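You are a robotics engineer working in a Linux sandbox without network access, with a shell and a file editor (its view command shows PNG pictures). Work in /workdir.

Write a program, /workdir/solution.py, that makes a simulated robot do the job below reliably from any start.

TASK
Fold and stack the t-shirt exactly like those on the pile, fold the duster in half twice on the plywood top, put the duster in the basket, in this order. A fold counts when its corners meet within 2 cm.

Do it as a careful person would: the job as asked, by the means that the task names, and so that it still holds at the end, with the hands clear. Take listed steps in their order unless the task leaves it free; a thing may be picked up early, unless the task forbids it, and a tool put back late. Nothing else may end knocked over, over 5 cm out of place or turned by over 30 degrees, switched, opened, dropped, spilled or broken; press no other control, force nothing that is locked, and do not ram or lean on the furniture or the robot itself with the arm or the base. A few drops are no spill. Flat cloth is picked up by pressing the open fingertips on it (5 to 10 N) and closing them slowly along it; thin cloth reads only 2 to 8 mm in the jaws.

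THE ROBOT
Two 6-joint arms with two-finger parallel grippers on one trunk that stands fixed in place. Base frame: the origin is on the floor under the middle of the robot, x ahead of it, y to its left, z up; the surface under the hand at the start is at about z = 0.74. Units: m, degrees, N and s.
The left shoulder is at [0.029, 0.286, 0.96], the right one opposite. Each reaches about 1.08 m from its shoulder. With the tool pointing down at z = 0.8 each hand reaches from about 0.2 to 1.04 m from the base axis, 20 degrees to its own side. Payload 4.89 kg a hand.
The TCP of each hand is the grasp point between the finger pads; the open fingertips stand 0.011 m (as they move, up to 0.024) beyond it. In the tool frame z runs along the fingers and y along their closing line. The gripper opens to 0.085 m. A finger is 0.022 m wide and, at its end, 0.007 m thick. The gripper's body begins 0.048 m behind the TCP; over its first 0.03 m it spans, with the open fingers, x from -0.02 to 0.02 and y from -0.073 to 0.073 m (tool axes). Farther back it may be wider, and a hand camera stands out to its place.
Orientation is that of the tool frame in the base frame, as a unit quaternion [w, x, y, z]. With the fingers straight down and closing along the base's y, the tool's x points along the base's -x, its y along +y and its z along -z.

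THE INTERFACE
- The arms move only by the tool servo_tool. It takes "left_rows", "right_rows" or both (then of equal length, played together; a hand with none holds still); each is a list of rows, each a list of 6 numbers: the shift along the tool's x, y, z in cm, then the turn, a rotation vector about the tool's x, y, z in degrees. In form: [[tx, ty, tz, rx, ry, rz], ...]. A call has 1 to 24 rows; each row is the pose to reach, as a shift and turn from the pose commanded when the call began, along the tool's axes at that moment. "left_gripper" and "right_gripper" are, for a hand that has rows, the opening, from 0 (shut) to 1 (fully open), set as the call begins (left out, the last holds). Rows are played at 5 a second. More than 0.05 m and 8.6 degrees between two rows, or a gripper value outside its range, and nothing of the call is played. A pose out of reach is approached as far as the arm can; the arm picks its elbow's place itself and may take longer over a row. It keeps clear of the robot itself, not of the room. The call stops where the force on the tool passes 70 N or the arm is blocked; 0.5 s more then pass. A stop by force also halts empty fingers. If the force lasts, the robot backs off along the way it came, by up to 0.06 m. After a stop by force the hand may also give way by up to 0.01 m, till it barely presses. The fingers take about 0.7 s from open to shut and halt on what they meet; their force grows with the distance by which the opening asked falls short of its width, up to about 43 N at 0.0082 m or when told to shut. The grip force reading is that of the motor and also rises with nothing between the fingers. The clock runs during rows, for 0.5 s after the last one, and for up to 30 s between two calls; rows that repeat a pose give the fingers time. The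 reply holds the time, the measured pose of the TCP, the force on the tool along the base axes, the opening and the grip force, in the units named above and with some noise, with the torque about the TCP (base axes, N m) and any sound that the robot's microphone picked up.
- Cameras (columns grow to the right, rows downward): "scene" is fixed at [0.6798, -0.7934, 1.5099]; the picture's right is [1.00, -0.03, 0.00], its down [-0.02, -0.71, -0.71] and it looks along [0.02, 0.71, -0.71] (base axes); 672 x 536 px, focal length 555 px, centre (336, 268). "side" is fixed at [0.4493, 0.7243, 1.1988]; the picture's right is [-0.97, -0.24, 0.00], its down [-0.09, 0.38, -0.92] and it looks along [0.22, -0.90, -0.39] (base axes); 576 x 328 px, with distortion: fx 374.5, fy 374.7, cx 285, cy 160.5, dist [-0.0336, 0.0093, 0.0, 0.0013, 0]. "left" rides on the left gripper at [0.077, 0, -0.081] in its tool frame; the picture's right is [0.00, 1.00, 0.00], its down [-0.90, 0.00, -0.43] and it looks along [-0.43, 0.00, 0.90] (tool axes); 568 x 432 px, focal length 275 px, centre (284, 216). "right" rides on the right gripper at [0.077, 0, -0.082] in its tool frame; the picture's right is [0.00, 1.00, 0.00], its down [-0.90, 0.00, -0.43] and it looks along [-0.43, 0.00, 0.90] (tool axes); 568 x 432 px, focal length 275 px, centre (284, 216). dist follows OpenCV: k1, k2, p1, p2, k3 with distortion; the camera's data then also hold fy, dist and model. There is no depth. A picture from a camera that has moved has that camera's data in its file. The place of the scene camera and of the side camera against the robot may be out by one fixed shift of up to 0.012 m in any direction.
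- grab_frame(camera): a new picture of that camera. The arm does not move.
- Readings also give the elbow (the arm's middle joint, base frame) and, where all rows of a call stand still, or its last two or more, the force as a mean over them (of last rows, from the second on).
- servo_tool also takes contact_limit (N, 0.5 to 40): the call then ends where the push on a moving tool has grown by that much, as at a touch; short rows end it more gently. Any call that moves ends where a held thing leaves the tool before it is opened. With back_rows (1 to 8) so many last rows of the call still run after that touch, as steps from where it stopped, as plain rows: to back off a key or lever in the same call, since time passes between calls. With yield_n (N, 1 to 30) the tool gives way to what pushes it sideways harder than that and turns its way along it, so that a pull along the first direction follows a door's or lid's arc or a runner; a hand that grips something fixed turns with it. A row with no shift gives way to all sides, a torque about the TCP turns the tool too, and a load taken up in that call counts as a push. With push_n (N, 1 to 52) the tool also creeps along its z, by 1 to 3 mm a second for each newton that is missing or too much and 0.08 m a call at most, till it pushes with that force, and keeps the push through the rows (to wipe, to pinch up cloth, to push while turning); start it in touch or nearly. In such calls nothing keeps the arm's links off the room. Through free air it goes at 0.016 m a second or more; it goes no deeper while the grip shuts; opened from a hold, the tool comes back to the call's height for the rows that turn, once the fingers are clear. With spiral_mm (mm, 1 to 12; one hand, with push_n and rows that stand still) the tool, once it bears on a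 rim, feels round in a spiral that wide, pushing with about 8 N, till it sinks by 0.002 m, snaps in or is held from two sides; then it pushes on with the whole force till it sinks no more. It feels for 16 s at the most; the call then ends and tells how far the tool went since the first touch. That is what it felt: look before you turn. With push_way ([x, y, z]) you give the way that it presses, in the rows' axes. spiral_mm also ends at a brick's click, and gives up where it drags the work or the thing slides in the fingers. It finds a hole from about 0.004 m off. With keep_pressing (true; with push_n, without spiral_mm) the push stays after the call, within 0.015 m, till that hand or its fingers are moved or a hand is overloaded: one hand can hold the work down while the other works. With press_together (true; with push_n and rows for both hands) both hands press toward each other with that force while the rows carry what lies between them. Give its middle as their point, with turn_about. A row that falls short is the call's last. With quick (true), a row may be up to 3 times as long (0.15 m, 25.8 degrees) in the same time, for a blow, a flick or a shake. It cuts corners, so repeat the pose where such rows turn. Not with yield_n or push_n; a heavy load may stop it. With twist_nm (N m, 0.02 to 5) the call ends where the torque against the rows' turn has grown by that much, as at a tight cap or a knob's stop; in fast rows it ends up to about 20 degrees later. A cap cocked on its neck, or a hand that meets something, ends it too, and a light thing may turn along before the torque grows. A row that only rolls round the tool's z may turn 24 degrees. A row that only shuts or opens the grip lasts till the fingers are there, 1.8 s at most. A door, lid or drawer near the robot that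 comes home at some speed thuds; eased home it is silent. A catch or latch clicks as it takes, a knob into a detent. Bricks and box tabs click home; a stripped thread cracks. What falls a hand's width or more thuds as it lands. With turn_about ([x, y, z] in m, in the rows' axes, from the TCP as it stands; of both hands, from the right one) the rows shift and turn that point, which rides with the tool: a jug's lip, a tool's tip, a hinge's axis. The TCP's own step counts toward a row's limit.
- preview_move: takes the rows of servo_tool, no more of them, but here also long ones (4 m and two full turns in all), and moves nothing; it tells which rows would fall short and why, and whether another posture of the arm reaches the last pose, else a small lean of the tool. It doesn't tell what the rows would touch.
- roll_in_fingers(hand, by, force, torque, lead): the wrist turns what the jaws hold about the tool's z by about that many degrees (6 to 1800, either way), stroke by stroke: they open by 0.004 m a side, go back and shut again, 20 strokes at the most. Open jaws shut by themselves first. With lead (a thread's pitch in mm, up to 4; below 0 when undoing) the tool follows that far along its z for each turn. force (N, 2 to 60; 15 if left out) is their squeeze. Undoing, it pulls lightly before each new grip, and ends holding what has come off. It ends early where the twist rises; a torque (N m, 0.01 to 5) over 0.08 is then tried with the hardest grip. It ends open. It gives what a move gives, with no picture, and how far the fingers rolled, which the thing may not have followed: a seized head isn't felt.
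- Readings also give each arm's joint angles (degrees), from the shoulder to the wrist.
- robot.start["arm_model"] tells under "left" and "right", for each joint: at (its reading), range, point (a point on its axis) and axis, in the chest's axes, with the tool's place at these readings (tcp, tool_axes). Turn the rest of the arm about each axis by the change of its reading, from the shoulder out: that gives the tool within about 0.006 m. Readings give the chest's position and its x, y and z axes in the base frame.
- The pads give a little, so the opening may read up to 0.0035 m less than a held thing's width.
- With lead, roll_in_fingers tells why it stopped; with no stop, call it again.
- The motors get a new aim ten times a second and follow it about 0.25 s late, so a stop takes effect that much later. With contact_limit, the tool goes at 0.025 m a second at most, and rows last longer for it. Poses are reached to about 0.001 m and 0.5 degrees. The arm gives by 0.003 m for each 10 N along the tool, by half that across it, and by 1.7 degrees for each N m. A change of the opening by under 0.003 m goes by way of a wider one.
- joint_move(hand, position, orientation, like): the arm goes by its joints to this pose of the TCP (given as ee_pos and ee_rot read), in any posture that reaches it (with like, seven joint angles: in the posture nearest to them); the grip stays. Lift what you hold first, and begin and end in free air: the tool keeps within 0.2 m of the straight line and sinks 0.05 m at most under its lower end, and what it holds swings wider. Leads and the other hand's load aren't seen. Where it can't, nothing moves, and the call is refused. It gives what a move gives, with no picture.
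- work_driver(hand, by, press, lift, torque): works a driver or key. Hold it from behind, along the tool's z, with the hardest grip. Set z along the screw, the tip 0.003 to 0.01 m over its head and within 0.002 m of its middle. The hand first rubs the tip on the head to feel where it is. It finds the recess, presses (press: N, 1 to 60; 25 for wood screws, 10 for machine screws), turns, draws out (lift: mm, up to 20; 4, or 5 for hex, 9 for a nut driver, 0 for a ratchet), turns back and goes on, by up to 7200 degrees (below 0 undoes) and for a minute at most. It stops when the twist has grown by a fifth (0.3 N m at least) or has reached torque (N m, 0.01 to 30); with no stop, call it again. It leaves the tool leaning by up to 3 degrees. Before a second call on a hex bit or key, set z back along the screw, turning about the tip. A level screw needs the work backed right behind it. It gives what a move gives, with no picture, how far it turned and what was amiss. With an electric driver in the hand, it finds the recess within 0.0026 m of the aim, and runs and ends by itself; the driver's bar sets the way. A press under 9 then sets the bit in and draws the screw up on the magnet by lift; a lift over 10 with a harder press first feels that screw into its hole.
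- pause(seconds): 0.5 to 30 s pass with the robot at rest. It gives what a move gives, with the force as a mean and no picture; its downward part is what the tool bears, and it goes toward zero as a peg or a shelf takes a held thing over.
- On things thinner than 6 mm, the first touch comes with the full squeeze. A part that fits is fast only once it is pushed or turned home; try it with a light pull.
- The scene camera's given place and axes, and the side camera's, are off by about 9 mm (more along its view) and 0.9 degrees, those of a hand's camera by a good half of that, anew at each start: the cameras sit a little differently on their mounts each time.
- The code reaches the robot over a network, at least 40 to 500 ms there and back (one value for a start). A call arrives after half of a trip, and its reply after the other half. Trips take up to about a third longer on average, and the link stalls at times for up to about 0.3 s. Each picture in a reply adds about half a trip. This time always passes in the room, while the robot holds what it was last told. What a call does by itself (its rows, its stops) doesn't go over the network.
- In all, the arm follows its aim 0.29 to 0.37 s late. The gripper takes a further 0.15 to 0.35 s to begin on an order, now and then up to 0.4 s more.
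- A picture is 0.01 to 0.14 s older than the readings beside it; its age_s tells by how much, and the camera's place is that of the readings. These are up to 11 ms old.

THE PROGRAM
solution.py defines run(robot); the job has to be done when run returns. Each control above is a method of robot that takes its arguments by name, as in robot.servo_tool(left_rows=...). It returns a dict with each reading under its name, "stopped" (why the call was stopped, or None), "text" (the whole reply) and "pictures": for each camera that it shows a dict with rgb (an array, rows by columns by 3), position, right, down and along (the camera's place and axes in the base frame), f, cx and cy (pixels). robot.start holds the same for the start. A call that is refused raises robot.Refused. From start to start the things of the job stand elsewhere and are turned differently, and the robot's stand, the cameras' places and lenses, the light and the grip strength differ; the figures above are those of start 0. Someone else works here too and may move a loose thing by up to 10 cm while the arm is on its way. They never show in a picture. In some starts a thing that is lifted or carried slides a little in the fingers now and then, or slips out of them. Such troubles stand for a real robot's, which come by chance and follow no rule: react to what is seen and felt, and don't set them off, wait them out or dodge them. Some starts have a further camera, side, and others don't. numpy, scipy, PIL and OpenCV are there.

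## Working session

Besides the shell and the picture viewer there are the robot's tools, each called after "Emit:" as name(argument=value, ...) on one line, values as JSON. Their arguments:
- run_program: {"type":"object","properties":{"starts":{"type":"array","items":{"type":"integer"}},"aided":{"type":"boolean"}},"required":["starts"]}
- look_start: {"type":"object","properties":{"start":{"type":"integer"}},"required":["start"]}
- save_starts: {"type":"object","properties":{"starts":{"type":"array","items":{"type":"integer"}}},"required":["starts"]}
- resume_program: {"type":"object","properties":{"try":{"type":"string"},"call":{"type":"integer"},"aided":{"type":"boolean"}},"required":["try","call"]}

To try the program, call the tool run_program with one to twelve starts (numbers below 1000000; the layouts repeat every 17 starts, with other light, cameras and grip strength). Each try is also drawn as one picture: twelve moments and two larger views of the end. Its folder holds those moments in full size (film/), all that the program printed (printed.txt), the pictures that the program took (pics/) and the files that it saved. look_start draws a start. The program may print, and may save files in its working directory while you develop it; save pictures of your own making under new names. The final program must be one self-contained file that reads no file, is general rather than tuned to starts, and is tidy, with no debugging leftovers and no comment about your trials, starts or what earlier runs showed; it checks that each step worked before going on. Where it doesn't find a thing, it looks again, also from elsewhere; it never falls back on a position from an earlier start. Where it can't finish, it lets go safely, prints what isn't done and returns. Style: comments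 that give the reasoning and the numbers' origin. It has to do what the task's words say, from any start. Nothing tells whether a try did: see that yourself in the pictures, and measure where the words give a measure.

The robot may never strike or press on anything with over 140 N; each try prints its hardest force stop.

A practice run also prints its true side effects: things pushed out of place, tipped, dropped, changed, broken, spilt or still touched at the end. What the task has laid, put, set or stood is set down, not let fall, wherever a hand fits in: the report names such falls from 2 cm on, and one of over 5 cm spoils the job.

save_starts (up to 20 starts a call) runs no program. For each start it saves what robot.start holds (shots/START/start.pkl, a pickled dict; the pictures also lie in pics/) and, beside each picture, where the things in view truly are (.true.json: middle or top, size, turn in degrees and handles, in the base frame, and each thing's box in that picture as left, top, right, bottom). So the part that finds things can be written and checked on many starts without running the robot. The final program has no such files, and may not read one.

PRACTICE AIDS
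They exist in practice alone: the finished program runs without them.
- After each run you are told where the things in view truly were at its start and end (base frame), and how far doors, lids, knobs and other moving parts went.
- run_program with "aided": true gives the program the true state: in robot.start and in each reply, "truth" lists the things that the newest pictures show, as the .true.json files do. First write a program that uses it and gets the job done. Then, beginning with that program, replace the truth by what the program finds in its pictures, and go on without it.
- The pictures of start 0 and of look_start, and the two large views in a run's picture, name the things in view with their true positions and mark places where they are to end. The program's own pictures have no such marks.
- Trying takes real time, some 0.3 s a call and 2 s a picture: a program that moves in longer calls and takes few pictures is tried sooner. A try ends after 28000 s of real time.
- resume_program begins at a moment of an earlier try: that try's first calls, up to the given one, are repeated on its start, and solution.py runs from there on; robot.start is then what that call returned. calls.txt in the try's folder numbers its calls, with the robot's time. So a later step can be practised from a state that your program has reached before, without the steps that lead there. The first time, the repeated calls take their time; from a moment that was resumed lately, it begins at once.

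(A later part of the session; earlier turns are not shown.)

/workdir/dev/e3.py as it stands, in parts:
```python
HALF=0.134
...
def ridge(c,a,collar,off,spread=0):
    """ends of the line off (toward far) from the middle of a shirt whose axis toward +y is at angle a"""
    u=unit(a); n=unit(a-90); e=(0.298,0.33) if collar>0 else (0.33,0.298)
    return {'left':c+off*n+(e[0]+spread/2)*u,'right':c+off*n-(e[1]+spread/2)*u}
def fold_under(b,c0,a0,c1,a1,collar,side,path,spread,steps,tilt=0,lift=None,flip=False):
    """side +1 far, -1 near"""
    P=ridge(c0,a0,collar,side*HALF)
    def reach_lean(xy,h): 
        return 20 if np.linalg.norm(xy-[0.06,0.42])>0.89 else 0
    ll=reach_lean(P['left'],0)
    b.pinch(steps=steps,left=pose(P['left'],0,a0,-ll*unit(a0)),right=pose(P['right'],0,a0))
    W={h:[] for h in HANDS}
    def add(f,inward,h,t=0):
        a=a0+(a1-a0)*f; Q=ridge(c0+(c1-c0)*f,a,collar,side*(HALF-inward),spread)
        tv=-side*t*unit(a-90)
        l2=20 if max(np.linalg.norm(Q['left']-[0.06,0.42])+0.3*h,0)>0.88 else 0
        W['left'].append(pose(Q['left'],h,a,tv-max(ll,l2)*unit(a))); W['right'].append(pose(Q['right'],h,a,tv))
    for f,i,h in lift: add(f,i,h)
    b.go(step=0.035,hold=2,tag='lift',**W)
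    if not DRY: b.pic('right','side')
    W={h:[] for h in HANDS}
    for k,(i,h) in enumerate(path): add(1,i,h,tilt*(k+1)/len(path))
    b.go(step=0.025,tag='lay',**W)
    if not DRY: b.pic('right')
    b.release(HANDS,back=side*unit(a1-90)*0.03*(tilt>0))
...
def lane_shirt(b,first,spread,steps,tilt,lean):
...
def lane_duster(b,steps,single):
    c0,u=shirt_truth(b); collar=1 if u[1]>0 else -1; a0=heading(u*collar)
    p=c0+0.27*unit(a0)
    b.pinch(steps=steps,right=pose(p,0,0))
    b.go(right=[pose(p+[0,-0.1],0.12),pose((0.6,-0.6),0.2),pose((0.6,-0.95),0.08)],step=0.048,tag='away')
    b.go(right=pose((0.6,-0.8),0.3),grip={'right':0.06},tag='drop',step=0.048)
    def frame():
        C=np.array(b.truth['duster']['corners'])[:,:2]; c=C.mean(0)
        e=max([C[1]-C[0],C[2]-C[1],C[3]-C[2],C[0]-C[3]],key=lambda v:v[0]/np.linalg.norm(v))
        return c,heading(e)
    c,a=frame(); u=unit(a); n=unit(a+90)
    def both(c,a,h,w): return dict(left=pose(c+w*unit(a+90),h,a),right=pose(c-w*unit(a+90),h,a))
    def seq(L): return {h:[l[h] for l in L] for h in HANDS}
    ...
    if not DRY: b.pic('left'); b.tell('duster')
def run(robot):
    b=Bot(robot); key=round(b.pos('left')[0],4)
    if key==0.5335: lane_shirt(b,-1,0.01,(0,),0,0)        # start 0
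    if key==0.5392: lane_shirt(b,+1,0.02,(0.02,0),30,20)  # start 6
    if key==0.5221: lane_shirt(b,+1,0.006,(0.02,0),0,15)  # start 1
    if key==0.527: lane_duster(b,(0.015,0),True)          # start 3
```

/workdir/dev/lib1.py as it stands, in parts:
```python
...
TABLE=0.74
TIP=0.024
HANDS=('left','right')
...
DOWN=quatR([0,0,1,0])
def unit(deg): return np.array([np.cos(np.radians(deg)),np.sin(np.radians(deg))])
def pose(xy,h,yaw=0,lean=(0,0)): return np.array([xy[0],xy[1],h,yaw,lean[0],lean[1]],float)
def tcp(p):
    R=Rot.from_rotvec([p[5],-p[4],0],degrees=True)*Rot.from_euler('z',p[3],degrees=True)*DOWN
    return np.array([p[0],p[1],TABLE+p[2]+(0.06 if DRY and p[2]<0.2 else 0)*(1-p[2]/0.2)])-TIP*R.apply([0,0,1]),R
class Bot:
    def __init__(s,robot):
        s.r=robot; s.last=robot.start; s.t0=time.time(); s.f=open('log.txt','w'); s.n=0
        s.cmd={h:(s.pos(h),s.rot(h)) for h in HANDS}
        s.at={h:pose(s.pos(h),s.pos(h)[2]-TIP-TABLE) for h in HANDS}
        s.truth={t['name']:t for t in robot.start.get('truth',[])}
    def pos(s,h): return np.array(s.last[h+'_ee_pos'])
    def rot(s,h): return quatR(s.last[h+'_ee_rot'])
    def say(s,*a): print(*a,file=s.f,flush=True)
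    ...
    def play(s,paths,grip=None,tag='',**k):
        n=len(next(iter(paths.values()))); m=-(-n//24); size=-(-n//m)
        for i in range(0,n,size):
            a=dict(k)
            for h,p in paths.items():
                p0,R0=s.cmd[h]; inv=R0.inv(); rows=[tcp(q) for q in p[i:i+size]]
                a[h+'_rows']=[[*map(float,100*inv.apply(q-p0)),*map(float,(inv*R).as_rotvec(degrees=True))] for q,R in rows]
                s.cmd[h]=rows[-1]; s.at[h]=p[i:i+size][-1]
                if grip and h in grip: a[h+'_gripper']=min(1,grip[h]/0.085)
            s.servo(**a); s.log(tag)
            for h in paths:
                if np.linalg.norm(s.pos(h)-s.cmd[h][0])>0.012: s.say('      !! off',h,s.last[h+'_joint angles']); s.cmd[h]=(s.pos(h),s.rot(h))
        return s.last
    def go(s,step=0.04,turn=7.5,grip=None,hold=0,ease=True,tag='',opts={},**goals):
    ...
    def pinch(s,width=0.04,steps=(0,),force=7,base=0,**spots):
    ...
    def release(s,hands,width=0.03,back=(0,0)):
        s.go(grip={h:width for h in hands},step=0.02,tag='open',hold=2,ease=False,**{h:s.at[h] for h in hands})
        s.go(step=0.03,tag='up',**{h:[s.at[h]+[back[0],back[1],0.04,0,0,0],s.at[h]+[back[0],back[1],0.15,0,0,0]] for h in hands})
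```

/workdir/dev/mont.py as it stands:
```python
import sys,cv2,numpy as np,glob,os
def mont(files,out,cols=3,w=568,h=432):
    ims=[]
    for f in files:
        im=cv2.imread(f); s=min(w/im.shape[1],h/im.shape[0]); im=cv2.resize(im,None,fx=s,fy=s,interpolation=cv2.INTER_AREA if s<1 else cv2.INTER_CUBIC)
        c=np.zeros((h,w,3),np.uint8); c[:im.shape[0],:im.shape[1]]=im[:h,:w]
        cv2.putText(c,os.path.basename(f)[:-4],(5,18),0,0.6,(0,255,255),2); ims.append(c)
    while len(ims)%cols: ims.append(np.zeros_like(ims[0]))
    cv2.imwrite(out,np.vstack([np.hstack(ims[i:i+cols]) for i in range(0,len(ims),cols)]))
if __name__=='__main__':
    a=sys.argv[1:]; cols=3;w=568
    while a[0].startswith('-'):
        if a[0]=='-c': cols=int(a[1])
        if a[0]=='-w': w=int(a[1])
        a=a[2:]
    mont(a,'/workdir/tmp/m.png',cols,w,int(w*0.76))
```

```bash
cd /workdir; for s in 0 6 1 3; do echo == $s; grep -B1 '!!' runs/005_start$s/log.txt | cut -c1-260; grep joints runs/005_start$s/log.txt; tail -1 runs/005_start$s/log.txt | cut -c1-100; done
```

```text
== 0
#13 [45s t=46.0] over | l [0.376, -0.414, 0.903] e[3, 7, 70] F[-0.5, 0.4, 0.5] o0.0403 | r [0.568, -0.469, 0.91] e[0, 0, 78] F[0.4, 0.2, 0.3] o0.0398
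      !! left hand out of reach, approached as far as the arm can: row 17 (row 17: the arm would meet the other arm; short by 0.011 m and 0.0 degrees)
      !! right hand out of reach, approached as far as the arm can: row 17 (row 17: the arm would meet the other arm; short by 0.016 m and 1.0 degrees)
      !! off left [60.6, 66.8, 0.0, 20.7, 87.4, 89.9, 46.8]
      !! off right [-20.7, 9.9, 0.0, 115.2, 124.7, 90.2, -6.8]
      joints [[48.4, 38.9, 0.0, 84.9, 123.9, 89.9, 146.5], [-53.8, 26.6, 0.0, 105.8, 132.1, 89.9, -151.9]]
      joints [[35.8, 61.2, 0.0, 42.1, 103.1, 89.9, 111.5], [-52.3, 26.8, 0.0, 105.7, 132.6, 90.1, -128.2]]
      joints [[60.6, 66.8, 0.0, 20.7, 87.4, 89.9, 46.8], [-20.7, 9.9, 0.0, 115.2, 124.7, 90.2, -6.8]]
      joints [[60.6, 66.8, 0.0, 20.7, 87.4, 89.9, 46.8], [-20.7, 9.9, 0.0, 115.2, 124.7, 90.2, -6.8]
== 6
#3 [12s t=13.2] lay | l [0.663, -0.168, 0.834] e[-10, 3, 6] F[-0.3, 0.0, 0.3] o0.04 | r [0.514, -0.806, 0.83] e[-1, 0, 1] F[0.5, 0.1, 0.2] o0.04
      !! left hand out of reach, approached as far as the arm can: row 15 (row 15: joint 3 at its end (1 is at the shoulder); short by 0.012 m and 1.0 degrees)
#4 [14s t=15.0] open | l [0.663, -0.168, 0.834] e[-10, 2, 6] F[-0.11, 0.02, -0.07] o0.0299 | r [0.514, -0.806, 0.83] e[-1, 0, 0] F[0.29, -0.05, 0.04] o0.0301
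      !! off left [27.8, 80.5, 0.0, 3.1, 58.8, 64.4, 98.0]
#5 [16s t=15.9] up | l [0.663, -0.168, 0.834] e[-39, 10, -99] F[-0.4, -0.4, -0.4] o0.0299 | r [0.525, -0.808, 0.84] e[-19, 6, -94] F[0.2, 0.1, -0.2] o0.0301
      !! left hand out of reach, approached as far as the arm can: row 1 (row 1: joint 3 at its end (1 is at the shoulder); short by 0.021 m and 1.0 degrees)
      !! off left [27.8, 80.5, 0.0, 3.0, 58.8, 64.5, 98.0]
      !! off right [-46.4, 40.0, 0.0, 79.4, 93.4, 105.7, -118.7]
      joints [[26.9, 62.8, 0.0, 43.0, 113.6, 71.5, 113.1], [-41.1, 43.3, 0.0, 76.6, 120.0, 90.2, -126.2]]
      !! off right [-46.4, 40.0, 0.0, 79.4, 93.4, 105.7, -118.7]
== 1
      joints [[30.4, 61.4, 0.0, 41.8, 103.3, 90.1, 120.6], [-37.3, 43.8, 0.0, 75.7, 119.4, 89.9, -127.4]]
      joints [[42.6, 30.1, 0.0, 100.3, 130.3, 89.9, 118.8], [-76.3, -2.0, 0.0, 144.3, 142.2, 89.9, -152.1]]
      joints [[61.0, 68.8, 0.0, 27.0, 95.8, 89.8, 47.1], [-20.0, 23.4, 0.0, 107.4, 115.7, 91.7, -5.8]]
#19 [65s t=64.9] look | l [0.556, 0.099, 1.235] e[1, -1, 1] F[-0.2, 0.1, 0.2] o0.0849 | r [0.626, -0
== 3
      joints [[10.2, 25.9, 0.0, 107.0, 132.9, 90.0, 10.2]]
#2 [7s t=8.7] away | l [0.527, 0.191, 1.063] e[0, 0, 0] F[0.4, -0.3, 0.2] o0.0855 | r [0.603, -0.953
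```

```bash
cd /workdir; python3 - <<'EOF'
s=open('dev/lib1.py').read()
s=s.replace("class Bot:",'''BASE={'left':np.array([0.06,0.42]),'right':np.array([0.06,-0.42])}
def stretch(h,p):
    q,R=tcp(p); a=R.apply([0,0,1]); w=q-0.242*a; d=w[:2]-BASE[h]; sg=1 if h=='left' else -1
    ang=np.arctan2(d[1],d[0])+sg*np.arcsin(min(1,0.134/np.linalg.norm(d)))
    rad=np.array([np.cos(ang),np.sin(ang),0]); n=np.array([-np.sin(ang),np.cos(ang),0])
    z5=np.cross(a,n); z5/=np.linalg.norm(z5); w4=w-0.1*z5
    return np.hypot((w4[:2]-BASE[h])@rad[:2],w4[2]-0.96)
def reach(h,p,way,limit=0.795):
    """p with the least further lean along way that brings it within reach"""
    for l in range(0,46):
        q=p+np.r_[0,0,0,0,l*way]
        if stretch(h,q)<limit: break
    return q
def to_pose(pos,R,yaw0):
    a=R.apply([0,0,1]); t=np.degrees(np.arccos(np.clip(-a[2],-1,1))); lean=t*a[:2]/max(1e-9,np.linalg.norm(a[:2]))
    x=(Rot.from_rotvec([lean[1],-lean[0],0],degrees=True).inv()*R*DOWN.inv()).apply([1,0,0])
    yaw=yaw0+(np.degrees(np.arctan2(x[1],x[0]))-yaw0+180)%360-180
    tip=pos+TIP*a
    return pose(tip,tip[2]-TABLE,yaw,lean)
class Bot:''')
s=s.replace("""                if np.linalg.norm(s.pos(h)-s.cmd[h][0])>0.012: s.say('      !! off',h,s.last[h+'_joint angles']); s.cmd[h]=(s.pos(h),s.rot(h))
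""","""                if np.linalg.norm(s.pos(h)-s.cmd[h][0])>0.015 and 'push_n' not in k:
                    s.say('      !! off',h,s.last[h+'_joint angles']); s.cmd[h]=(s.pos(h),s.rot(h)); s.at[h]=to_pose(s.pos(h),s.rot(h),s.at[h][3]); short=True
            if short: break
""").replace("size=-(-n//m)","size=-(-n//m); short=False")
open('dev/lib1.py','w').write(s)
s=open('dev/e3.py').read()
a=s.index("    def reach_lean"); b=s.index("    for f,i,h in lift")
s=s[:a]+'''    L=reach('left',pose(P['left'],0,a0),-unit(a0)); ll=np.hypot(*L[4:]); b.say('lean',ll)
    b.pinch(steps=steps,left=L,right=pose(P['right'],0,a0))
    W={h:[] for h in HANDS}
    def add(f,inward,h,t=0):
        a=a0+(a1-a0)*f; Q=ridge(c0+(c1-c0)*f,a,collar,side*(HALF-inward),spread)
        tv=-side*t*unit(a-90)
        W['left'].append(reach('left',pose(Q['left'],h,a,tv-ll*unit(a)),-unit(a))); W['right'].append(pose(Q['right'],h,a,tv))
'''+s[b:]
s=s.replace("step=0.048","step=0.043").replace("lane_shirt(b,-1,0.01,(0,),0,0) ","lane_shirt(b,-1,0.01,(0,),0,15)").replace("lane_shirt(b,+1,0.02,(0.02,0),30,20)","lane_shirt(b,-1,0.02,(0.02,0),25,20)")
open('dev/e3.py','w').write(s)
EOF
(cat dev/lib1.py; echo DRY=True; cat dev/e3.py) > solution.py
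```

```text
(no output)
```

Emit:
run_program(starts=[0,6,1,3], aided=true)

```text
start 0: the program ran to its end; ended at 70 s after 19 calls; force stops 0; side effects: none; picture: runs/006_start0/film.png
truly, at the start (base frame, m): orange t-shirt middle [0.593, -0.445, 0.742]; duster middle [0.831, 0.082, 0.745]; plywood top top [0.63, -0.675, 0.74], turned -90.0 degrees; wash basket top [0.832, 0.081, 0.744], turned -79.0 degrees; folded orange t-shirt middle [0.434, 0.091, 0.769], turned -89.0 degrees; folded orange t-shirt middle [0.451, 0.096, 0.749], turned -91.0 degrees
truly, at the end (base frame, m): orange t-shirt middle [0.593, -0.445, 0.742]; duster middle [0.831, 0.082, 0.745]; plywood top top [0.63, -0.675, 0.74], turned -90.0 degrees; wash basket top [0.832, 0.081, 0.744], turned -79.0 degrees
truly, parts that move: light switch rocker turns from -7 (shut) to 7 (open) degrees: 7 at the start, 7 to 7 on the way, 7 at the end

start 6: the program ran to its end; ended at 64 s after 19 calls; force stops 0; side effects: none; picture: runs/006_start6/film.png
truly, at the start (base frame, m): orange t-shirt middle [0.597, -0.445, 0.742]; duster middle [0.816, 0.069, 0.745]; plywood top top [0.63, -0.675, 0.74], turned -90.0 degrees; wash basket top [0.817, 0.068, 0.744], turned -92.0 degrees; folded orange t-shirt middle [0.433, 0.091, 0.769], turned -89.0 degrees; folded orange t-shirt middle [0.451, 0.096, 0.749], turned -91.0 degrees; basket middle [0.817, 0.068, 0.767], turned -92.0 degrees
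truly, at the end (base frame, m): orange t-shirt middle [0.597, -0.445, 0.742]; duster middle [0.816, 0.069, 0.745]; plywood top top [0.63, -0.675, 0.74], turned -90.0 degrees; wash basket top [0.817, 0.068, 0.744], turned -92.0 degrees
truly, parts that move: light switch rocker turns from -7 (shut) to 7 (open) degrees: 7 at the start, 7 to 7 on the way, 7 at the end

start 1: the program ran to its end; ended at 65 s after 19 calls; force stops 0; side effects: none; picture: runs/006_start1/film.png
truly, at the start (base frame, m): orange t-shirt middle [0.595, -0.475, 0.742]; duster middle [0.802, 0.101, 0.745]; plywood top top [0.63, -0.675, 0.74], turned -90.0 degrees; wash basket top [0.802, 0.099, 0.744], turned -94.0 degrees; folded orange t-shirt middle [0.433, 0.091, 0.769], turned -89.0 degrees; folded orange t-shirt middle [0.451, 0.096, 0.749], turned -91.0 degrees; basket middle [0.802, 0.099, 0.767], turned -94.0 degrees
truly, at the end (base frame, m): orange t-shirt middle [0.595, -0.475, 0.742]; duster middle [0.802, 0.101, 0.745]; plywood top top [0.63, -0.675, 0.74], turned -90.0 degrees; wash basket top [0.802, 0.099, 0.744], turned -94.0 degrees
truly, parts that move: light switch rocker turns from -7 (shut) to 7 (open) degrees: 7 at the start, 7 to 7 on the way, 7 at the end

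start 3: the program ran to its end; ended at 86 s after 29 calls; force stops 0; side effects: none; picture: runs/006_start3/film.png
truly, at the start (base frame, m): orange t-shirt middle [0.595, -0.475, 0.742]; duster middle [0.792, 0.105, 0.745]; plywood top top [0.63, -0.675, 0.74], turned -90.0 degrees; wash basket top [0.792, 0.103, 0.744], turned -91.0 degrees; folded orange t-shirt middle [0.434, 0.091, 0.769], turned -89.0 degrees; folded orange t-shirt middle [0.451, 0.096, 0.749], turned -91.0 degrees; basket middle [0.792, 0.103, 0.767], turned -91.0 degrees
truly, at the end (base frame, m): orange t-shirt middle [0.595, -0.475, 0.742]; duster middle [0.792, 0.105, 0.745]; plywood top top [0.63, -0.675, 0.74], turned -90.0 degrees; wash basket top [0.792, 0.103, 0.744], turned -91.0 degrees; basket middle [0.792, 0.103, 0.767], turned -91.0 degrees; light switch rocker middle [1.034, 0.0, 1.193], turned to 7.0 degrees (shut -7.0, open 7.0); folded orange t-shirt middle [0.434, 0.091, 0.769], turned -89.0 degrees; folded orange t-shirt middle [0.451, 0.096, 0.749], turned -91.0 degrees
truly, parts that move: green flat box left side turns from 90 (shut) to 0 (open) degrees: 0 at the start, 0 to 0 on the way, 0 at the end; green flat box left front ear turns from 90 (shut) to 0 (open) degrees: -0 at the start, -0 to -0 on the way, -0 at the end; light switch rocker turns from -7 (shut) to 7 (open) degrees: 7 at the start, 7 to 7 on the way, 7 at the end
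```

```bash
cd /workdir; for s in 0 6 1 3; do echo == $s; grep -B1 '!!' runs/006_start$s/log.txt | cut -c1-220; grep lean runs/006_start$s/log.txt; tail -1 runs/006_start$s/log.txt | cut -c1-100; done
```

```text
== 0
lean 0.0
lean 0.0
#19 [71s t=69.6] look | l [0.554, 0.1, 1.232] e[-1, 0, -2] F[-0.6, -0.5, 0.6] o0.0851 | r [0.627, -0
== 6
#5 [16s t=15.6] up | l [0.391, -0.106, 0.862] e[1, 2, -74] F[-0.5, -0.3, -0.2] o0.0302 | r [0.242, -0.738, 0.854] e[9, -1, -81] F[0.6, 0.4, -0.5] o0.0305
      !! right hand out of reach, approached as far as the arm can: row 2 (row 2: joint 6 at its end (1 is at the shoulder); short by 0.011 m and 0.0 degrees)
      !! off left [51.2, 25.9, 0.0, 113.5, 160.0, 104.8, 124.2]
      !! off right [-100.2, -9.1, 0.0, 151.3, 144.2, 65.2, -175.5]
--
#11 [37s t=33.4] up | l [0.69, -0.173, 0.852] e[-8, 1, -82] F[0.1, 0.5, 0.4] o0.0305 | r [0.541, -0.814, 0.864] e[1, -1, -73] F[-0.1, 0.0, 0.3] o0.0306
      !! left hand out of reach, approached as far as the arm can: row 2 (row 2: joint 3 at its end (1 is at the shoulder); short by 0.011 m and 0.0 degrees)
      !! off left [26.1, 80.2, 0.0, 2.3, 61.7, 59.9, 96.6]
      !! off right [-46.6, 37.7, 0.0, 79.0, 95.0, 103.1, -120.0]
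lean 0.0
lean 0.0
#19 [66s t=64.2] look | l [0.556, 0.102, 1.233] e[2, 2, 0] F[0.3, 0.8, -0.1] o0.0853 | r [0.624, -0.
== 1
lean 0.0
lean 0.0
#19 [68s t=64.9] look | l [0.557, 0.099, 1.234] e[2, -1, 1] F[-0.2, 0.0, 0.1] o0.0849 | r [0.626, -0
== 3
#29 [85s t=85.5] look | l [0.753, 0.1, 1.064] e[-2, -1, 0] F[0.6, 0.5, -0.8] o0.0854 | r [0.552, -0.
```

```bash
cd /workdir; python3 - <<'EOF'
s=open('dev/lib1.py').read()
s=s.replace("""        s.go(step=0.03,tag='up',**{h:[s.at[h]+[back[0],back[1],0.04,0,0,0],s.at[h]+[back[0],back[1],0.15,0,0,0]] for h in hands})""",
"""        def up(h,z):
            p=s.at[h]+[0,0,z,0,0,0]; d=p[:2]-BASE[h]; return reach(h,p,d/np.linalg.norm(d),0.805)
        s.go(step=0.035,tag='up',**{h:[up(h,0.04),up(h,0.12)] for h in hands})""")
open('dev/lib1.py','w').write(s)
s=open('dev/e3.py').read()
s=s.replace("right=pose(P['right'],0,a0))","right=pose(P['right'],0,a0-180*(tilt>0)))").replace("W['right'].append(pose(Q['right'],h,a,tv))","W['right'].append(pose(Q['right'],h,a-180*(tilt>0),tv))")
s=s.replace("def run(robot):\n    b=Bot(robot);","def run(robot):\n    b=Bot(robot);")
open('dev/e3.py','w').write(s)
EOF
(cat dev/lib1.py dev/e3.py) > solution.py
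```

```text
(no output)
```

Emit:
run_program(starts=[0,6,1,3], aided=true)

```text
start 0: the program ran to its end; ended at 105 s after 44 calls; force stops 0; side effects: none; picture: runs/007_start0/film.png
truly, at the start (base frame, m): orange t-shirt middle [0.593, -0.445, 0.742]; duster middle [0.831, 0.082, 0.745]; plywood top top [0.63, -0.675, 0.74], turned -90.0 degrees; wash basket top [0.832, 0.081, 0.744], turned -79.0 degrees; folded orange t-shirt middle [0.434, 0.091, 0.769], turned -89.0 degrees; folded orange t-shirt middle [0.451, 0.096, 0.749], turned -91.0 degrees
truly, at the end (base frame, m): orange t-shirt middle [0.428, 0.095, 0.79]; duster middle [0.831, 0.082, 0.745]; plywood top top [0.63, -0.675, 0.74], turned -90.0 degrees; wash basket top [0.832, 0.081, 0.744], turned -79.0 degrees
truly, parts that move: light switch rocker turns from -7 (shut) to 7 (open) degrees: 7 at the start, 7 to 7 on the way, 7 at the end

start 6: the program ran to its end; ended at 93 s after 47 calls; force stops 0; side effects: none; picture: runs/007_start6/film.png
truly, at the start (base frame, m): orange t-shirt middle [0.597, -0.445, 0.742]; duster middle [0.816, 0.069, 0.745]; plywood top top [0.63, -0.675, 0.74], turned -90.0 degrees; wash basket top [0.817, 0.068, 0.744], turned -92.0 degrees; folded orange t-shirt middle [0.433, 0.091, 0.769], turned -89.0 degrees; folded orange t-shirt middle [0.451, 0.096, 0.749], turned -91.0 degrees; basket middle [0.817, 0.068, 0.767], turned -92.0 degrees
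truly, at the end (base frame, m): orange t-shirt middle [0.423, 0.096, 0.791]; duster middle [0.816, 0.069, 0.745]; plywood top top [0.63, -0.675, 0.74], turned -90.0 degrees; wash basket top [0.817, 0.068, 0.744], turned -92.0 degrees
truly, parts that move: light switch rocker turns from -7 (shut) to 7 (open) degrees: 7 at the start, 7 to 7 on the way, 7 at the end

start 1: the program ran to its end; ended at 96 s after 47 calls; force stops 0; side effects: none; picture: runs/007_start1/film.png
truly, at the start (base frame, m): orange t-shirt middle [0.595, -0.475, 0.742]; duster middle [0.802, 0.101, 0.745]; plywood top top [0.63, -0.675, 0.74], turned -90.0 degrees; wash basket top [0.802, 0.099, 0.744], turned -94.0 degrees; folded orange t-shirt middle [0.433, 0.091, 0.769], turned -89.0 degrees; folded orange t-shirt middle [0.451, 0.096, 0.749], turned -91.0 degrees; basket middle [0.802, 0.099, 0.767], turned -94.0 degrees
truly, at the end (base frame, m): orange t-shirt middle [0.437, 0.029, 0.788]; duster middle [0.802, 0.101, 0.745]; plywood top top [0.63, -0.675, 0.74], turned -90.0 degrees; wash basket top [0.802, 0.099, 0.744], turned -94.0 degrees
truly, parts that move: light switch rocker turns from -7 (shut) to 7 (open) degrees: 7 at the start, 7 to 7 on the way, 7 at the end

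start 3: the program ran to its end; ended at 144 s after 58 calls; force stops 0; side effects: none; picture: runs/007_start3/film.png
truly, at the start (base frame, m): orange t-shirt middle [0.595, -0.475, 0.742]; duster middle [0.792, 0.105, 0.745]; plywood top top [0.63, -0.675, 0.74], turned -90.0 degrees; wash basket top [0.792, 0.103, 0.744], turned -91.0 degrees; folded orange t-shirt middle [0.434, 0.091, 0.769], turned -89.0 degrees; folded orange t-shirt middle [0.451, 0.096, 0.749], turned -91.0 degrees; basket middle [0.792, 0.103, 0.767], turned -91.0 degrees
truly, at the end (base frame, m): orange t-shirt middle [0.595, -0.729, 0.747]; duster middle [0.76, 0.04, 0.757]; plywood top top [0.63, -0.675, 0.74], turned -90.0 degrees; wash basket top [0.769, 0.06, 0.744], turned -94.0 degrees; basket middle [0.769, 0.06, 0.767], turned -94.0 degrees; light switch rocker middle [1.034, 0.0, 1.193], turned to 7.0 degrees (shut -7.0, open 7.0); folded orange t-shirt middle [0.434, 0.091, 0.769], turned -89.0 degrees; folded orange t-shirt middle [0.451, 0.096, 0.749], turned -91.0 degrees
truly, parts that move: green flat box left side turns from 90 (shut) to 0 (open) degrees: 0 at the start, 0 to 0 on the way, 0 at the end; green flat box left front ear turns from 90 (shut) to 0 (open) degrees: -0 at the start, -0 to -0 on the way, -0 at the end; light switch rocker turns from -7 (shut) to 7 (open) degrees: 7 at the start, 7 to 7 on the way, 7 at the end
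```

```bash
cd /workdir; cut -c1-200 runs/007_start0/log.txt; ls runs/007_start0/pics/*.png | xargs -n1 basename | tr '\n' ' '
```

```text
lean 0.0
#1 [7s t=5.5] over | l [0.421, -0.186, 0.775] e[0, 0, -1] F[0.31, -0.21, -0.05] o0.0401 | r [0.511, -0.808, 0.779] e[1, 0, 3] F[0.37, -0.16, -0.34] o0.0403
#2 [17s t=6.8] press | l [0.421, -0.186, 0.767] e[1, 0, -2] F[-0.8, 0.1, 0.0] o0.0401 | r [0.51, -0.808, 0.767] e[0, -1, -2] F[-0.7, -0.6, -0.9] o0.0403
#3 [178s t=13.0] close | l [0.421, -0.187, 0.766] e[1, 0, -3] F[1.21, -0.48, 7.01] o0.0045 | r [0.51, -0.808, 0.766] e[0, -1, -3] F[-1.2, 0.86, 6.91] o0.0035
#4 [263s t=17.4] lift | l [0.696, -0.182, 1.023] e[0, 1, -1] F[-0.11, -1.55, -0.58] o0.0041 | r [0.539, -0.808, 1.023] e[-1, 0, -1] F[-0.04, 1.44, -0.8] o0.0035
#7 [359s t=22.9] lay | l [0.43, -0.121, 0.776] e[2, 1, 0] F[-0.3, -1.3, 0.4] o0.0041 | r [0.273, -0.741, 0.777] e[0, 0, 1] F[0.6, 1.4, 0.1] o0.0035
#9 [399s t=25.8] open | l [0.43, -0.121, 0.776] e[2, 1, 0] F[0.1, -0.2, 0.21] o0.0299 | r [0.273, -0.741, 0.777] e[0, 0, 1] F[0.17, 0.09, -0.2] o0.0294
#10 [420s t=27.9] up | l [0.428, -0.122, 0.895] e[1, 1, -1] F[0.6, -0.5, 0.8] o0.0299 | r [0.273, -0.741, 0.897] e[-1, 0, 1] F[-0.2, -0.2, -0.6] o0.0294
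#11 [424s t=32.0] look | l [0.553, 0.102, 1.234] e[-2, 2, 0] F[0.0, 0.0, 0.0] o0.0849 | r [0.628, -0.451, 1.266] e[1, -1, 2] F[0.8, 0.2, -0.2] o0.0849
   truth orange t-shirt [0.518, -0.432, 0.744] [[0.258, -0.748, 0.749], [0.635, -0.831, 0.742], [0.866, -0.33, 0.742], [0.426, -0.102, 0.757]] 0.766
lean 0.0
#14 [446s t=38.1] over | l [0.674, -0.188, 0.774] e[2, 1, -2] F[0.21, 0.12, -0.31] o0.0401 | r [0.519, -0.797, 0.775] e[-1, 0, -1] F[0.62, -0.28, -0.13] o0.0404
#15 [465s t=39.3] press | l [0.672, -0.188, 0.767] e[0, 0, -2] F[-0.3, -0.9, 0.3] o0.0401 | r [0.52, -0.798, 0.767] e[0, 0, -2] F[-0.6, -0.5, -0.3] o0.0404
#16 [525s t=42.9] close | l [0.672, -0.189, 0.767] e[0, 0, -2] F[-1.0, -0.71, 6.82] o0.0033 | r [0.521, -0.798, 0.767] e[0, -1, -2] F[-1.08, 0.78, 7.1] o0.0034
#17 [596s t=46.8] lift | l [0.435, -0.126, 1.001] e[0, -2, -3] F[-0.32, -0.42, -0.98] o0.0033 | r [0.283, -0.743, 1.005] e[2, 0, 1] F[-0.2, 1.11, -0.29] o0.0034
#20 [688s t=51.9] lay | l [0.654, -0.178, 0.777] e[-2, 1, -1] F[-0.3, -0.5, 0.6] o0.0033 | r [0.501, -0.796, 0.776] e[-1, 2, -2] F[0.2, 0.7, 0.1] o0.0034
#22 [734s t=54.6] open | l [0.654, -0.178, 0.777] e[-2, 1, -1] F[-0.1, -0.21, 0.32] o0.0304 | r [0.5, -0.796, 0.776] e[-1, 2, -2] F[0.25, 0.02, 0.01] o0.0296
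#23 [752s t=56.7] up | l [0.654, -0.179, 0.896] e[-2, 0, -2] F[0.0, -0.4, -0.6] o0.0304 | r [0.501, -0.799, 0.898] e[-1, 0, -1] F[0.2, -0.1, -0.1] o0.0296
#24 [755s t=60.6] look | l [0.554, 0.101, 1.231] e[-1, 1, -2] F[-0.7, 0.8, 0.0] o0.0853 | r [0.628, -0.449, 1.26] e[2, 1, -3] F[-0.2, 0.4, 0.7] o0.0851
   truth orange t-shirt [0.474, -0.423, 0.747] [[0.256, -0.751, 0.752], [0.514, -0.803, 0.748], [0.675, -0.172, 0.749], [0.42, -0.117, 0.741]] 0.777
#27 [774s t=67.5] over | l [0.373, -0.42, 0.775] e[0, 0, -1] F[-0.06, -0.09, -0.34] o0.04 | r [0.575, -0.472, 0.778] e[2, -1, 0] F[0.4, -0.11, -0.23] o0.0399
#28 [791s t=68.7] press | l [0.372, -0.42, 0.767] e[0, 0, -2] F[-0.6, -0.8, 2.4] o0.0403 | r [0.572, -0.471, 0.769] e[-1, 0, -2] F[1.0, -0.7, 2.2] o0.0399
#29 [958s t=75.0] close | l [0.373, -0.421, 0.769] e[0, 0, 0] F[-0.17, -1.92, 6.96] o0.0076 | r [0.573, -0.47, 0.771] e[0, 0, 0] F[-0.89, -0.05, 7.42] o0.0074
#30 [1058s t=79.0] lift | l [0.386, -0.353, 1.162] e[-1, 2, -1] F[-0.32, 0.31, -0.8] o0.0071 | r [0.588, -0.414, 1.161] e[-1, -1, -2] F[-0.12, 0.35, -0.06] o0.0067
#33 [1208s t=85.5] carry | l [0.635, 0.196, 1.161] e[0, -1, -3] F[0.19, 0.28, -0.6] o0.0067 | r [0.636, -0.012, 1.161] e[1, 0, -2] F[0.1, 0.45, -0.68] o0.0062
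#36 [1358s t=92.2] lay | l [0.276, 0.198, 0.819] e[1, 1, 0] F[2.8, -0.9, 3.0] o0.0067 | r [0.274, -0.014, 0.819] e[-1, -1, 0] F[3.0, 0.6, 3.6] o0.0064
#38 [1440s t=95.9] open | l [0.274, 0.197, 0.818] e[-1, 0, -1] F[0.41, 0.0, 0.93] o0.0297 | r [0.274, -0.014, 0.819] e[-1, -1, 1] F[0.25, 0.0, 0.55] o0.0298
#39 [1462s t=98.0] up | l [0.272, 0.197, 0.937] e[-3, 1, -2] F[-0.4, 0.2, -0.9] o0.0297 | r [0.273, -0.016, 0.937] e[-2, -3, -1] F[0.4, 0.1, 1.0] o0.0302
#40 [1466s t=102.3] look | l [0.554, 0.1, 1.23] e[-1, 0, -3] F[0.0, 0.1, 0.0] o0.0855 | r [0.626, -0.448, 1.261] e[0, 2, -2] F[-0.4, -0.1, -0.6] o0.0851
   truth orange t-shirt [0.428, 0.095, 0.79] [[0.265, 0.228, 0.804], [0.267, -0.031, 0.799], [0.562, -0.083, 0.79], [0.589, 0.252, 0.775]] 0.814
000_left.png 000_right.png 000_scene.png 000_side.png 007_right.png 008_side.png 011_right.png 017_right.png 018_scene.png 025_right.png 026_side.png 028_right.png 034_right.png 035_scene.png 042_scene.png 043_side.png 046_scene.png 047_side.png 050_side.png 055_right.png 056_scene.png 057_left.png 058_side.png 
```

```bash
cd /workdir/runs/007_start0/pics; python3 /workdir/dev/mont.py -c 4 -w 480 007_right.png 008_side.png 011_right.png 017_right.png 025_right.png 026_side.png 034_right.png 035_scene.png 042_scene.png 043_side.png 046_scene.png 047_side.png 050_side.png 056_scene.png 057_left.png 058_side.png
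```

```text
(no output)
```

View /workdir/tmp/m.png

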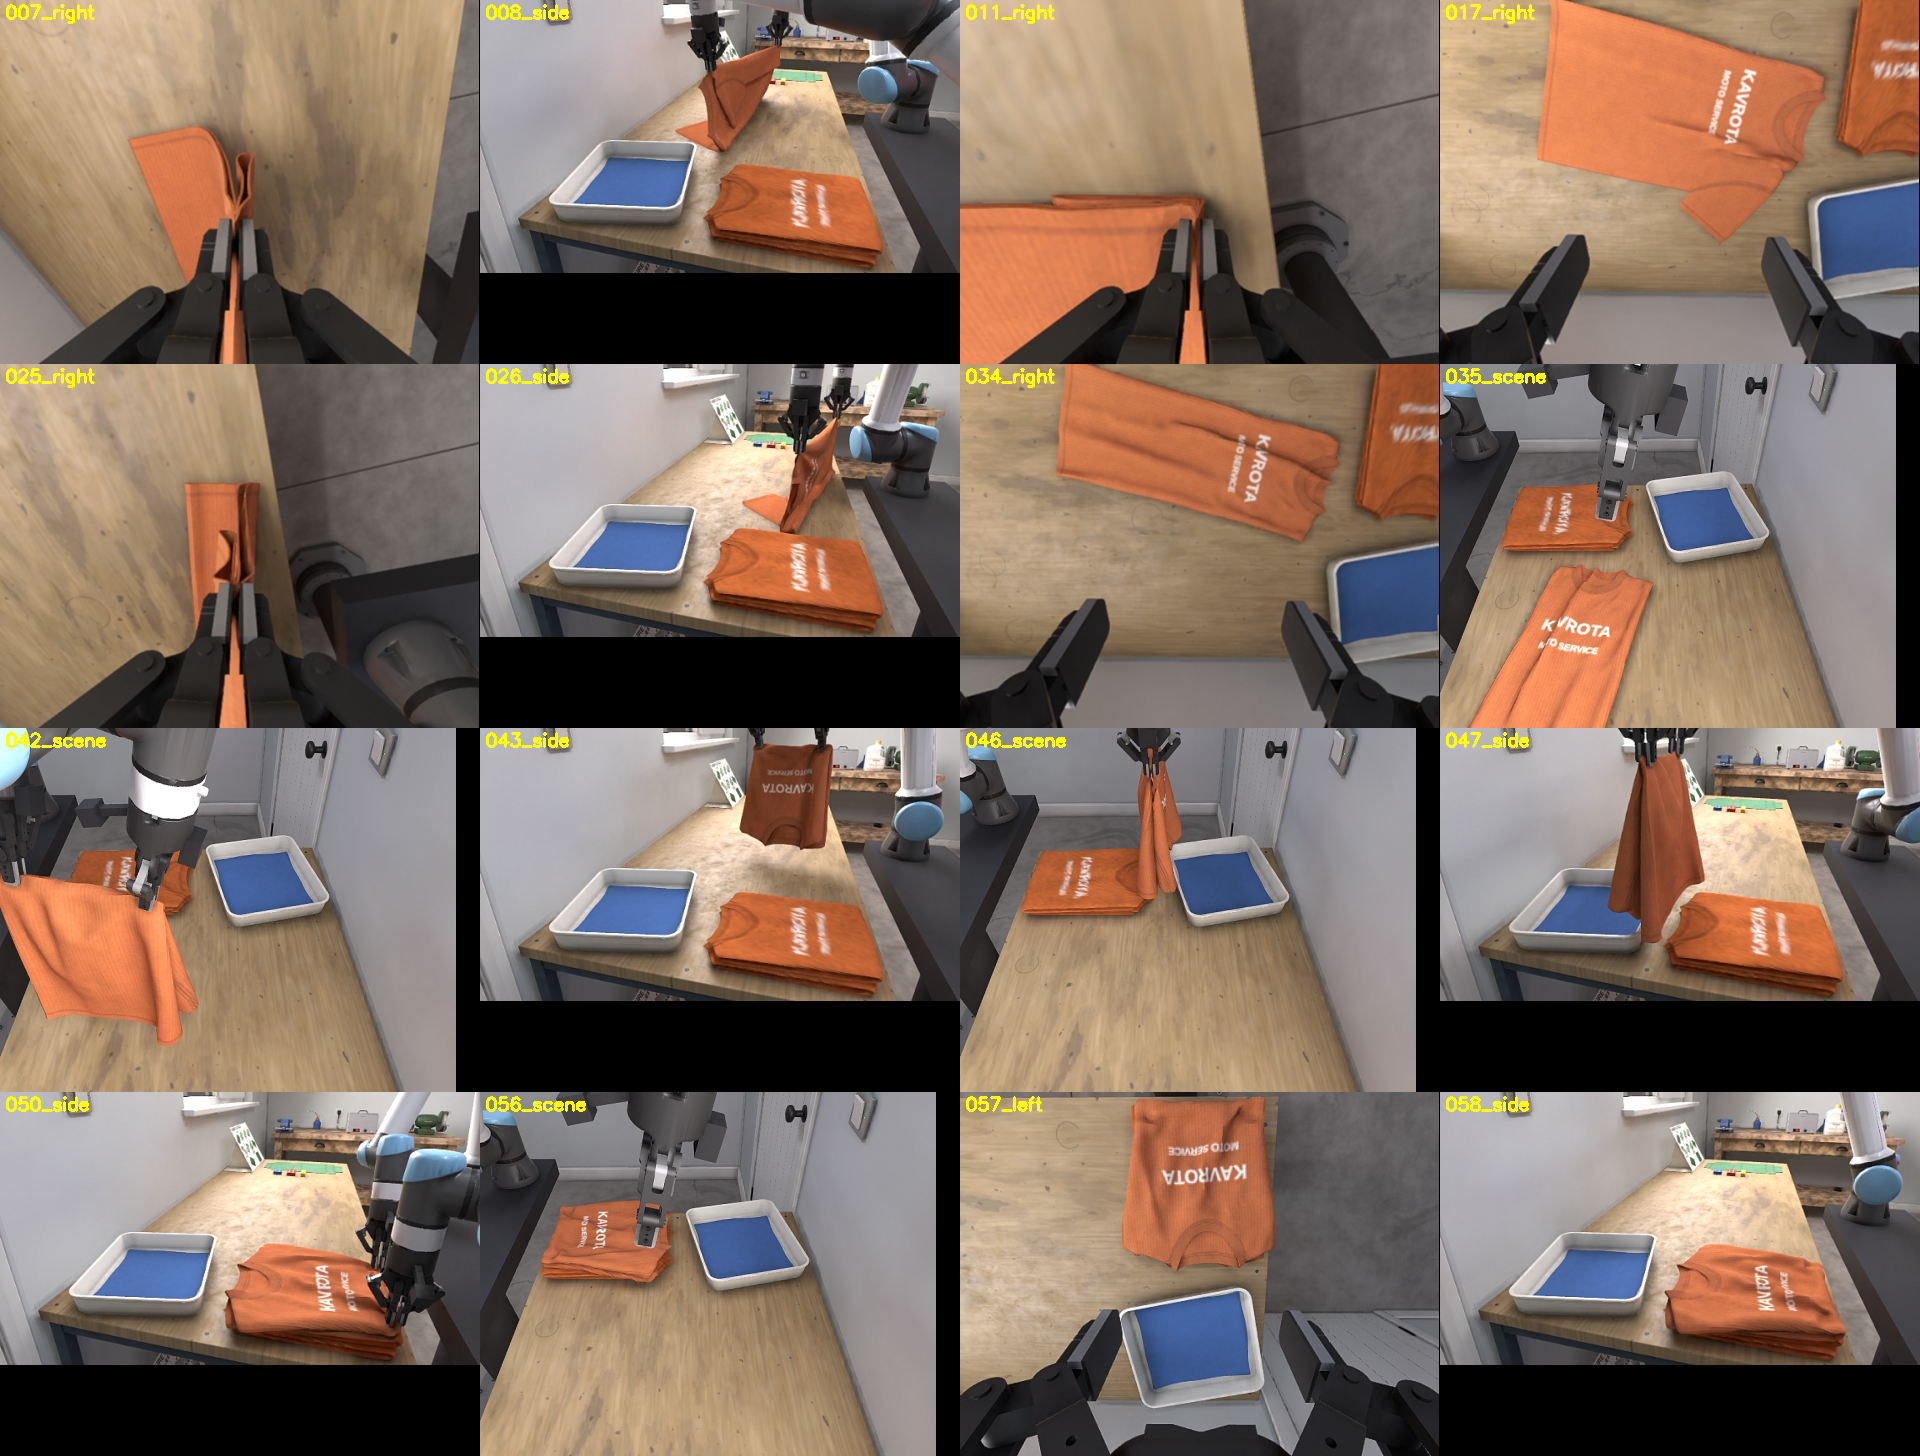

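```bash
cd /workdir; for s in 6 1; do grep -v 'over\|press\| up \|look' runs/007_start$s/log.txt | cut -c1-175;  ls runs/007_start$s/pics/*.png | xargs -n1 basename | tr '\n' ' '; echo; done
```

```text
lean 0.0
#3 [67s t=8.2] close | l [0.487, -0.154, 0.766] e[0, 0, -3] F[0.97, -0.26, 7.05] o0.0197 | r [0.434, -0.779, 0.766] e[1, 0, -3] F[-0.46, -0.58, 7.25] o0.0191
#4 [121s t=10.3] close | l [0.487, -0.154, 0.766] e[0, 0, -3] F[-0.17, -0.29, 6.84] o0.0036 | r [0.434, -0.778, 0.767] e[1, 0, -2] F[-0.44, 1.12, 6.97] o0.0037
#5 [216s t=14.1] lift | l [0.697, -0.178, 1.023] e[0, 1, 0] F[-0.33, -2.95, -0.66] o0.0036 | r [0.538, -0.811, 1.022] e[-1, 2, -2] F[0.96, 2.33, -0.69] o0.0037
#8 [326s t=18.7] lay | l [0.419, -0.114, 0.773] e[0, 1, -1] F[-0.3, -2.0, -0.3] o0.0033 | r [0.262, -0.743, 0.774] e[0, 1, 0] F[1.8, 1.7, -0.1] o0.0037
#10 [374s t=20.9] open | l [0.419, -0.114, 0.772] e[0, 1, -1] F[-0.15, -0.51, 0.09] o0.0306 | r [0.263, -0.743, 0.774] e[0, 1, 0] F[0.34, 0.61, -0.04] o0.0304
   truth orange t-shirt [0.518, -0.437, 0.744] [[0.258, -0.75, 0.747], [0.628, -0.84, 0.742], [0.873, -0.342, 0.742], [0.412, -0.107, 0.748]] 0.76
lean 0.0
#17 [452s t=35.2] close | l [0.672, -0.189, 0.766] e[-1, -1, -3] F[-1.33, -0.9, 7.36] o0.0194 | r [0.521, -0.798, 0.767] e[1, -1, -2] F[-0.27, 0.51, 7.26] o0.0197
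#18 [632s t=41.1] close | l [0.672, -0.189, 0.767] e[0, -1, -2] F[-1.36, -1.26, 7.27] o0.0041 | r [0.521, -0.798, 0.767] e[1, -1, -2] F[-0.45, 1.38, 6.83] o0.0042
#19 [748s t=44.7] lift | l [0.435, -0.118, 1.002] e[-2, 1, -2] F[-0.73, -2.36, -0.64] o0.0041 | r [0.28, -0.748, 1.003] e[0, 0, -1] F[0.12, 2.66, -0.51] o0.0042
#22 [864s t=49.0] lay | l [0.668, -0.168, 0.771] e[0, 0, -3] F[-0.5, -2.3, -0.3] o0.0037 | r [0.511, -0.805, 0.774] e[0, 0, -2] F[-0.3, 2.2, 0.0] o0.0037
#24 [915s t=51.4] open | l [0.668, -0.167, 0.772] e[0, 1, -2] F[-0.04, -0.2, 0.74] o0.0297 | r [0.51, -0.805, 0.774] e[0, 0, -1] F[-0.11, 0.61, 0.13] o0.0297
   truth orange t-shirt [0.476, -0.433, 0.747] [[0.259, -0.752, 0.748], [0.515, -0.815, 0.754], [0.682, -0.185, 0.743], [0.419, -0.115, 0.751]] 0.768
#31 [1026s t=66.4] close | l [0.374, -0.421, 0.768] e[1, 0, -1] F[1.2, -0.87, 7.79] o0.0192 | r [0.574, -0.47, 0.77] e[-1, 1, -1] F[-0.48, 0.24, 8.88] o0.0195
#32 [1076s t=68.6] close | l [0.374, -0.421, 0.769] e[1, 0, 0] F[0.64, 0.67, 6.72] o0.0081 | r [0.574, -0.471, 0.77] e[-1, 0, -1] F[-0.86, -0.02, 7.63] o0.0048
#33 [1150s t=72.2] lift | l [0.386, -0.354, 1.16] e[0, 0, -3] F[-0.01, 0.0, -0.61] o0.0072 | r [0.592, -0.414, 1.16] e[-1, 0, -2] F[-0.52, 0.48, 0.06] o0.0046
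#36 [1265s t=77.6] carry | l [0.636, 0.197, 1.164] e[1, -1, 0] F[0.2, 0.16, -0.85] o0.0059 | r [0.634, -0.017, 1.16] e[-1, 0, -2] F[0.07, 0.48, -0.67] o0.0046
#39 [1388s t=83.3] lay | l [0.278, 0.198, 0.818] e[3, 0, -1] F[3.3, 0.2, 5.0] o0.0071 | r [0.274, -0.017, 0.816] e[-1, 0, -1] F[2.4, 0.8, 4.0] o0.0049
#41 [1458s t=86.1] open | l [0.278, 0.198, 0.819] e[3, 0, 0] F[0.21, 0.28, 0.64] o0.0298 | r [0.275, -0.017, 0.817] e[0, 0, 0] F[0.29, 0.27, 0.68] o0.0295
   truth orange t-shirt [0.423, 0.096, 0.791] [[0.275, 0.229, 0.797], [0.271, -0.042, 0.801], [0.586, -0.046, 0.785], [0.601, 0.25, 0.772]] 0.822
000_left.png 000_right.png 000_scene.png 000_side.png 008_right.png 009_side.png 011_right.png 017_right.png 018_scene.png 026_right.png 027_side.png 030_right.png 035_right.png 036_scene.png 044_scene.png 045_side.png 048_scene.png 049_side.png 052_side.png 057_right.png 058_scene.png 059_left.png 060_side.png 
lean 0.0
#3 [72s t=8.1] close | l [0.729, -0.128, 0.766] e[0, -1, -3] F[-0.88, -1.02, 6.65] o0.0202 | r [0.729, -0.756, 0.766] e[0, 0, -3] F[-0.91, 0.5, 8.03] o0.0187
#4 [137s t=10.5] close | l [0.729, -0.128, 0.766] e[0, 0, -3] F[0.99, -0.66, 6.63] o0.0044 | r [0.729, -0.756, 0.766] e[0, 0, -3] F[0.14, 0.7, 7.19] o0.0038
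#5 [281s t=15.5] lift | l [0.4, -0.084, 1.024] e[1, 0, 0] F[-0.3, -1.01, -0.64] o0.0038 | r [0.246, -0.698, 1.022] e[1, 1, -2] F[0.02, 1.0, -0.94] o0.0038
#8 [388s t=19.9] lay | l [0.666, -0.151, 0.774] e[-1, 0, -2] F[-0.7, -0.5, 0.6] o0.0038 | r [0.513, -0.765, 0.774] e[0, 1, -2] F[-0.4, 1.4, 0.2] o0.0038
#10 [422s t=21.8] open | l [0.665, -0.151, 0.774] e[-1, 0, -2] F[-0.32, 0.08, 0.28] o0.0299 | r [0.512, -0.765, 0.774] e[0, 1, -2] F[-0.12, 0.22, 0.06] o0.0299
   truth orange t-shirt [0.454, -0.465, 0.747] [[0.284, -0.738, 0.754], [0.52, -0.785, 0.752], [0.679, -0.138, 0.75], [0.356, -0.098, 0.742]] 0.768
lean 0.0
#17 [522s t=35.9] close | l [0.421, -0.093, 0.767] e[1, -1, -2] F[0.07, -1.4, 7.09] o0.0191 | r [0.269, -0.702, 0.768] e[1, 0, -1] F[0.67, 0.71, 7.02] o0.0203
#18 [562s t=38.3] close | l [0.42, -0.093, 0.767] e[1, -1, -2] F[0.63, 0.15, 7.15] o0.0028 | r [0.269, -0.702, 0.767] e[1, 0, -2] F[0.38, 0.76, 7.45] o0.0
#19 [627s t=41.9] lift | l [0.658, -0.147, 1.004] e[0, 1, 0] F[0.27, -0.14, -0.45] o0.0028 | r [0.502, -0.764, 1.001] e[-3, 0, -3] F[0.43, -0.17, 0.05] o0.0
#22 [697s t=45.9] lay | l [0.438, -0.094, 0.776] e[0, 0, -2] F[0.7, -0.1, -0.1] o0.0028 | r [0.284, -0.71, 0.776] e[0, -1, -2] F[0.1, -0.6, 0.4] o0.0
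#24 [730s t=48.0] open | l [0.438, -0.094, 0.776] e[0, 0, -2] F[0.23, -0.01, 0.03] o0.0299 | r [0.284, -0.71, 0.776] e[0, -1, -2] F[-0.04, -0.03, -0.12] o0.0298
   truth orange t-shirt [0.491, -0.421, 0.752] [[0.281, -0.636, 0.744], [0.466, -0.748, 0.752], [0.702, -0.141, 0.749], [0.435, -0.095, 0.742]] 0.799
#31 [868s t=66.4] close | l [0.373, -0.421, 0.766] e[0, 0, -3] F[-0.96, -0.26, 6.54] o0.0205 | r [0.573, -0.471, 0.769] e[0, -1, -2] F[-1.22, -0.21, 8.06] o0.0199
#32 [973s t=72.4] close | l [0.373, -0.422, 0.766] e[0, -1, -3] F[-0.68, -1.55, 7.05] o0.0035 | r [0.572, -0.471, 0.769] e[-1, 0, -2] F[0.27, -0.91, 7.08] o0.0035
#33 [1039s t=76.0] lift | l [0.39, -0.356, 1.16] e[1, -1, -2] F[-0.39, 0.25, 0.04] o0.0033 | r [0.588, -0.413, 1.163] e[0, 0, 0] F[0.18, -0.14, -0.75] o0.0035
#36 [1129s t=81.3] carry | l [0.634, 0.197, 1.165] e[-1, 1, 1] F[-0.1, 0.14, -0.43] o0.0033 | r [0.636, -0.013, 1.163] e[1, -1, 0] F[0.19, 0.07, -1.14] o0.0035
#39 [1244s t=86.9] lay | l [0.277, 0.196, 0.818] e[2, 0, -1] F[0.9, -0.2, -0.5] o0.0033 | r [0.276, -0.014, 0.817] e[1, -2, -1] F[1.0, 1.0, 1.4] o0.0035
#41 [1292s t=89.1] open | l [0.276, 0.196, 0.819] e[1, 0, 0] F[0.26, 0.06, -0.06] o0.0301 | r [0.276, -0.014, 0.816] e[1, -2, -2] F[0.29, -0.06, 0.45] o0.0296
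   truth orange t-shirt [0.437, 0.029, 0.788] [[0.27, -0.044, 0.797], [0.583, -0.159, 0.742], [0.635, 0.064, 0.762], [0.323, 0.254, 0.749]] 0.835
000_left.png 000_right.png 000_scene.png 000_side.png 008_right.png 009_side.png 011_right.png 017_right.png 018_scene.png 026_right.png 027_side.png 030_right.png 035_right.png 036_scene.png 045_scene.png 046_side.png 049_scene.png 050_side.png 053_side.png 058_right.png 059_scene.png 060_left.png 061_side.png 
```

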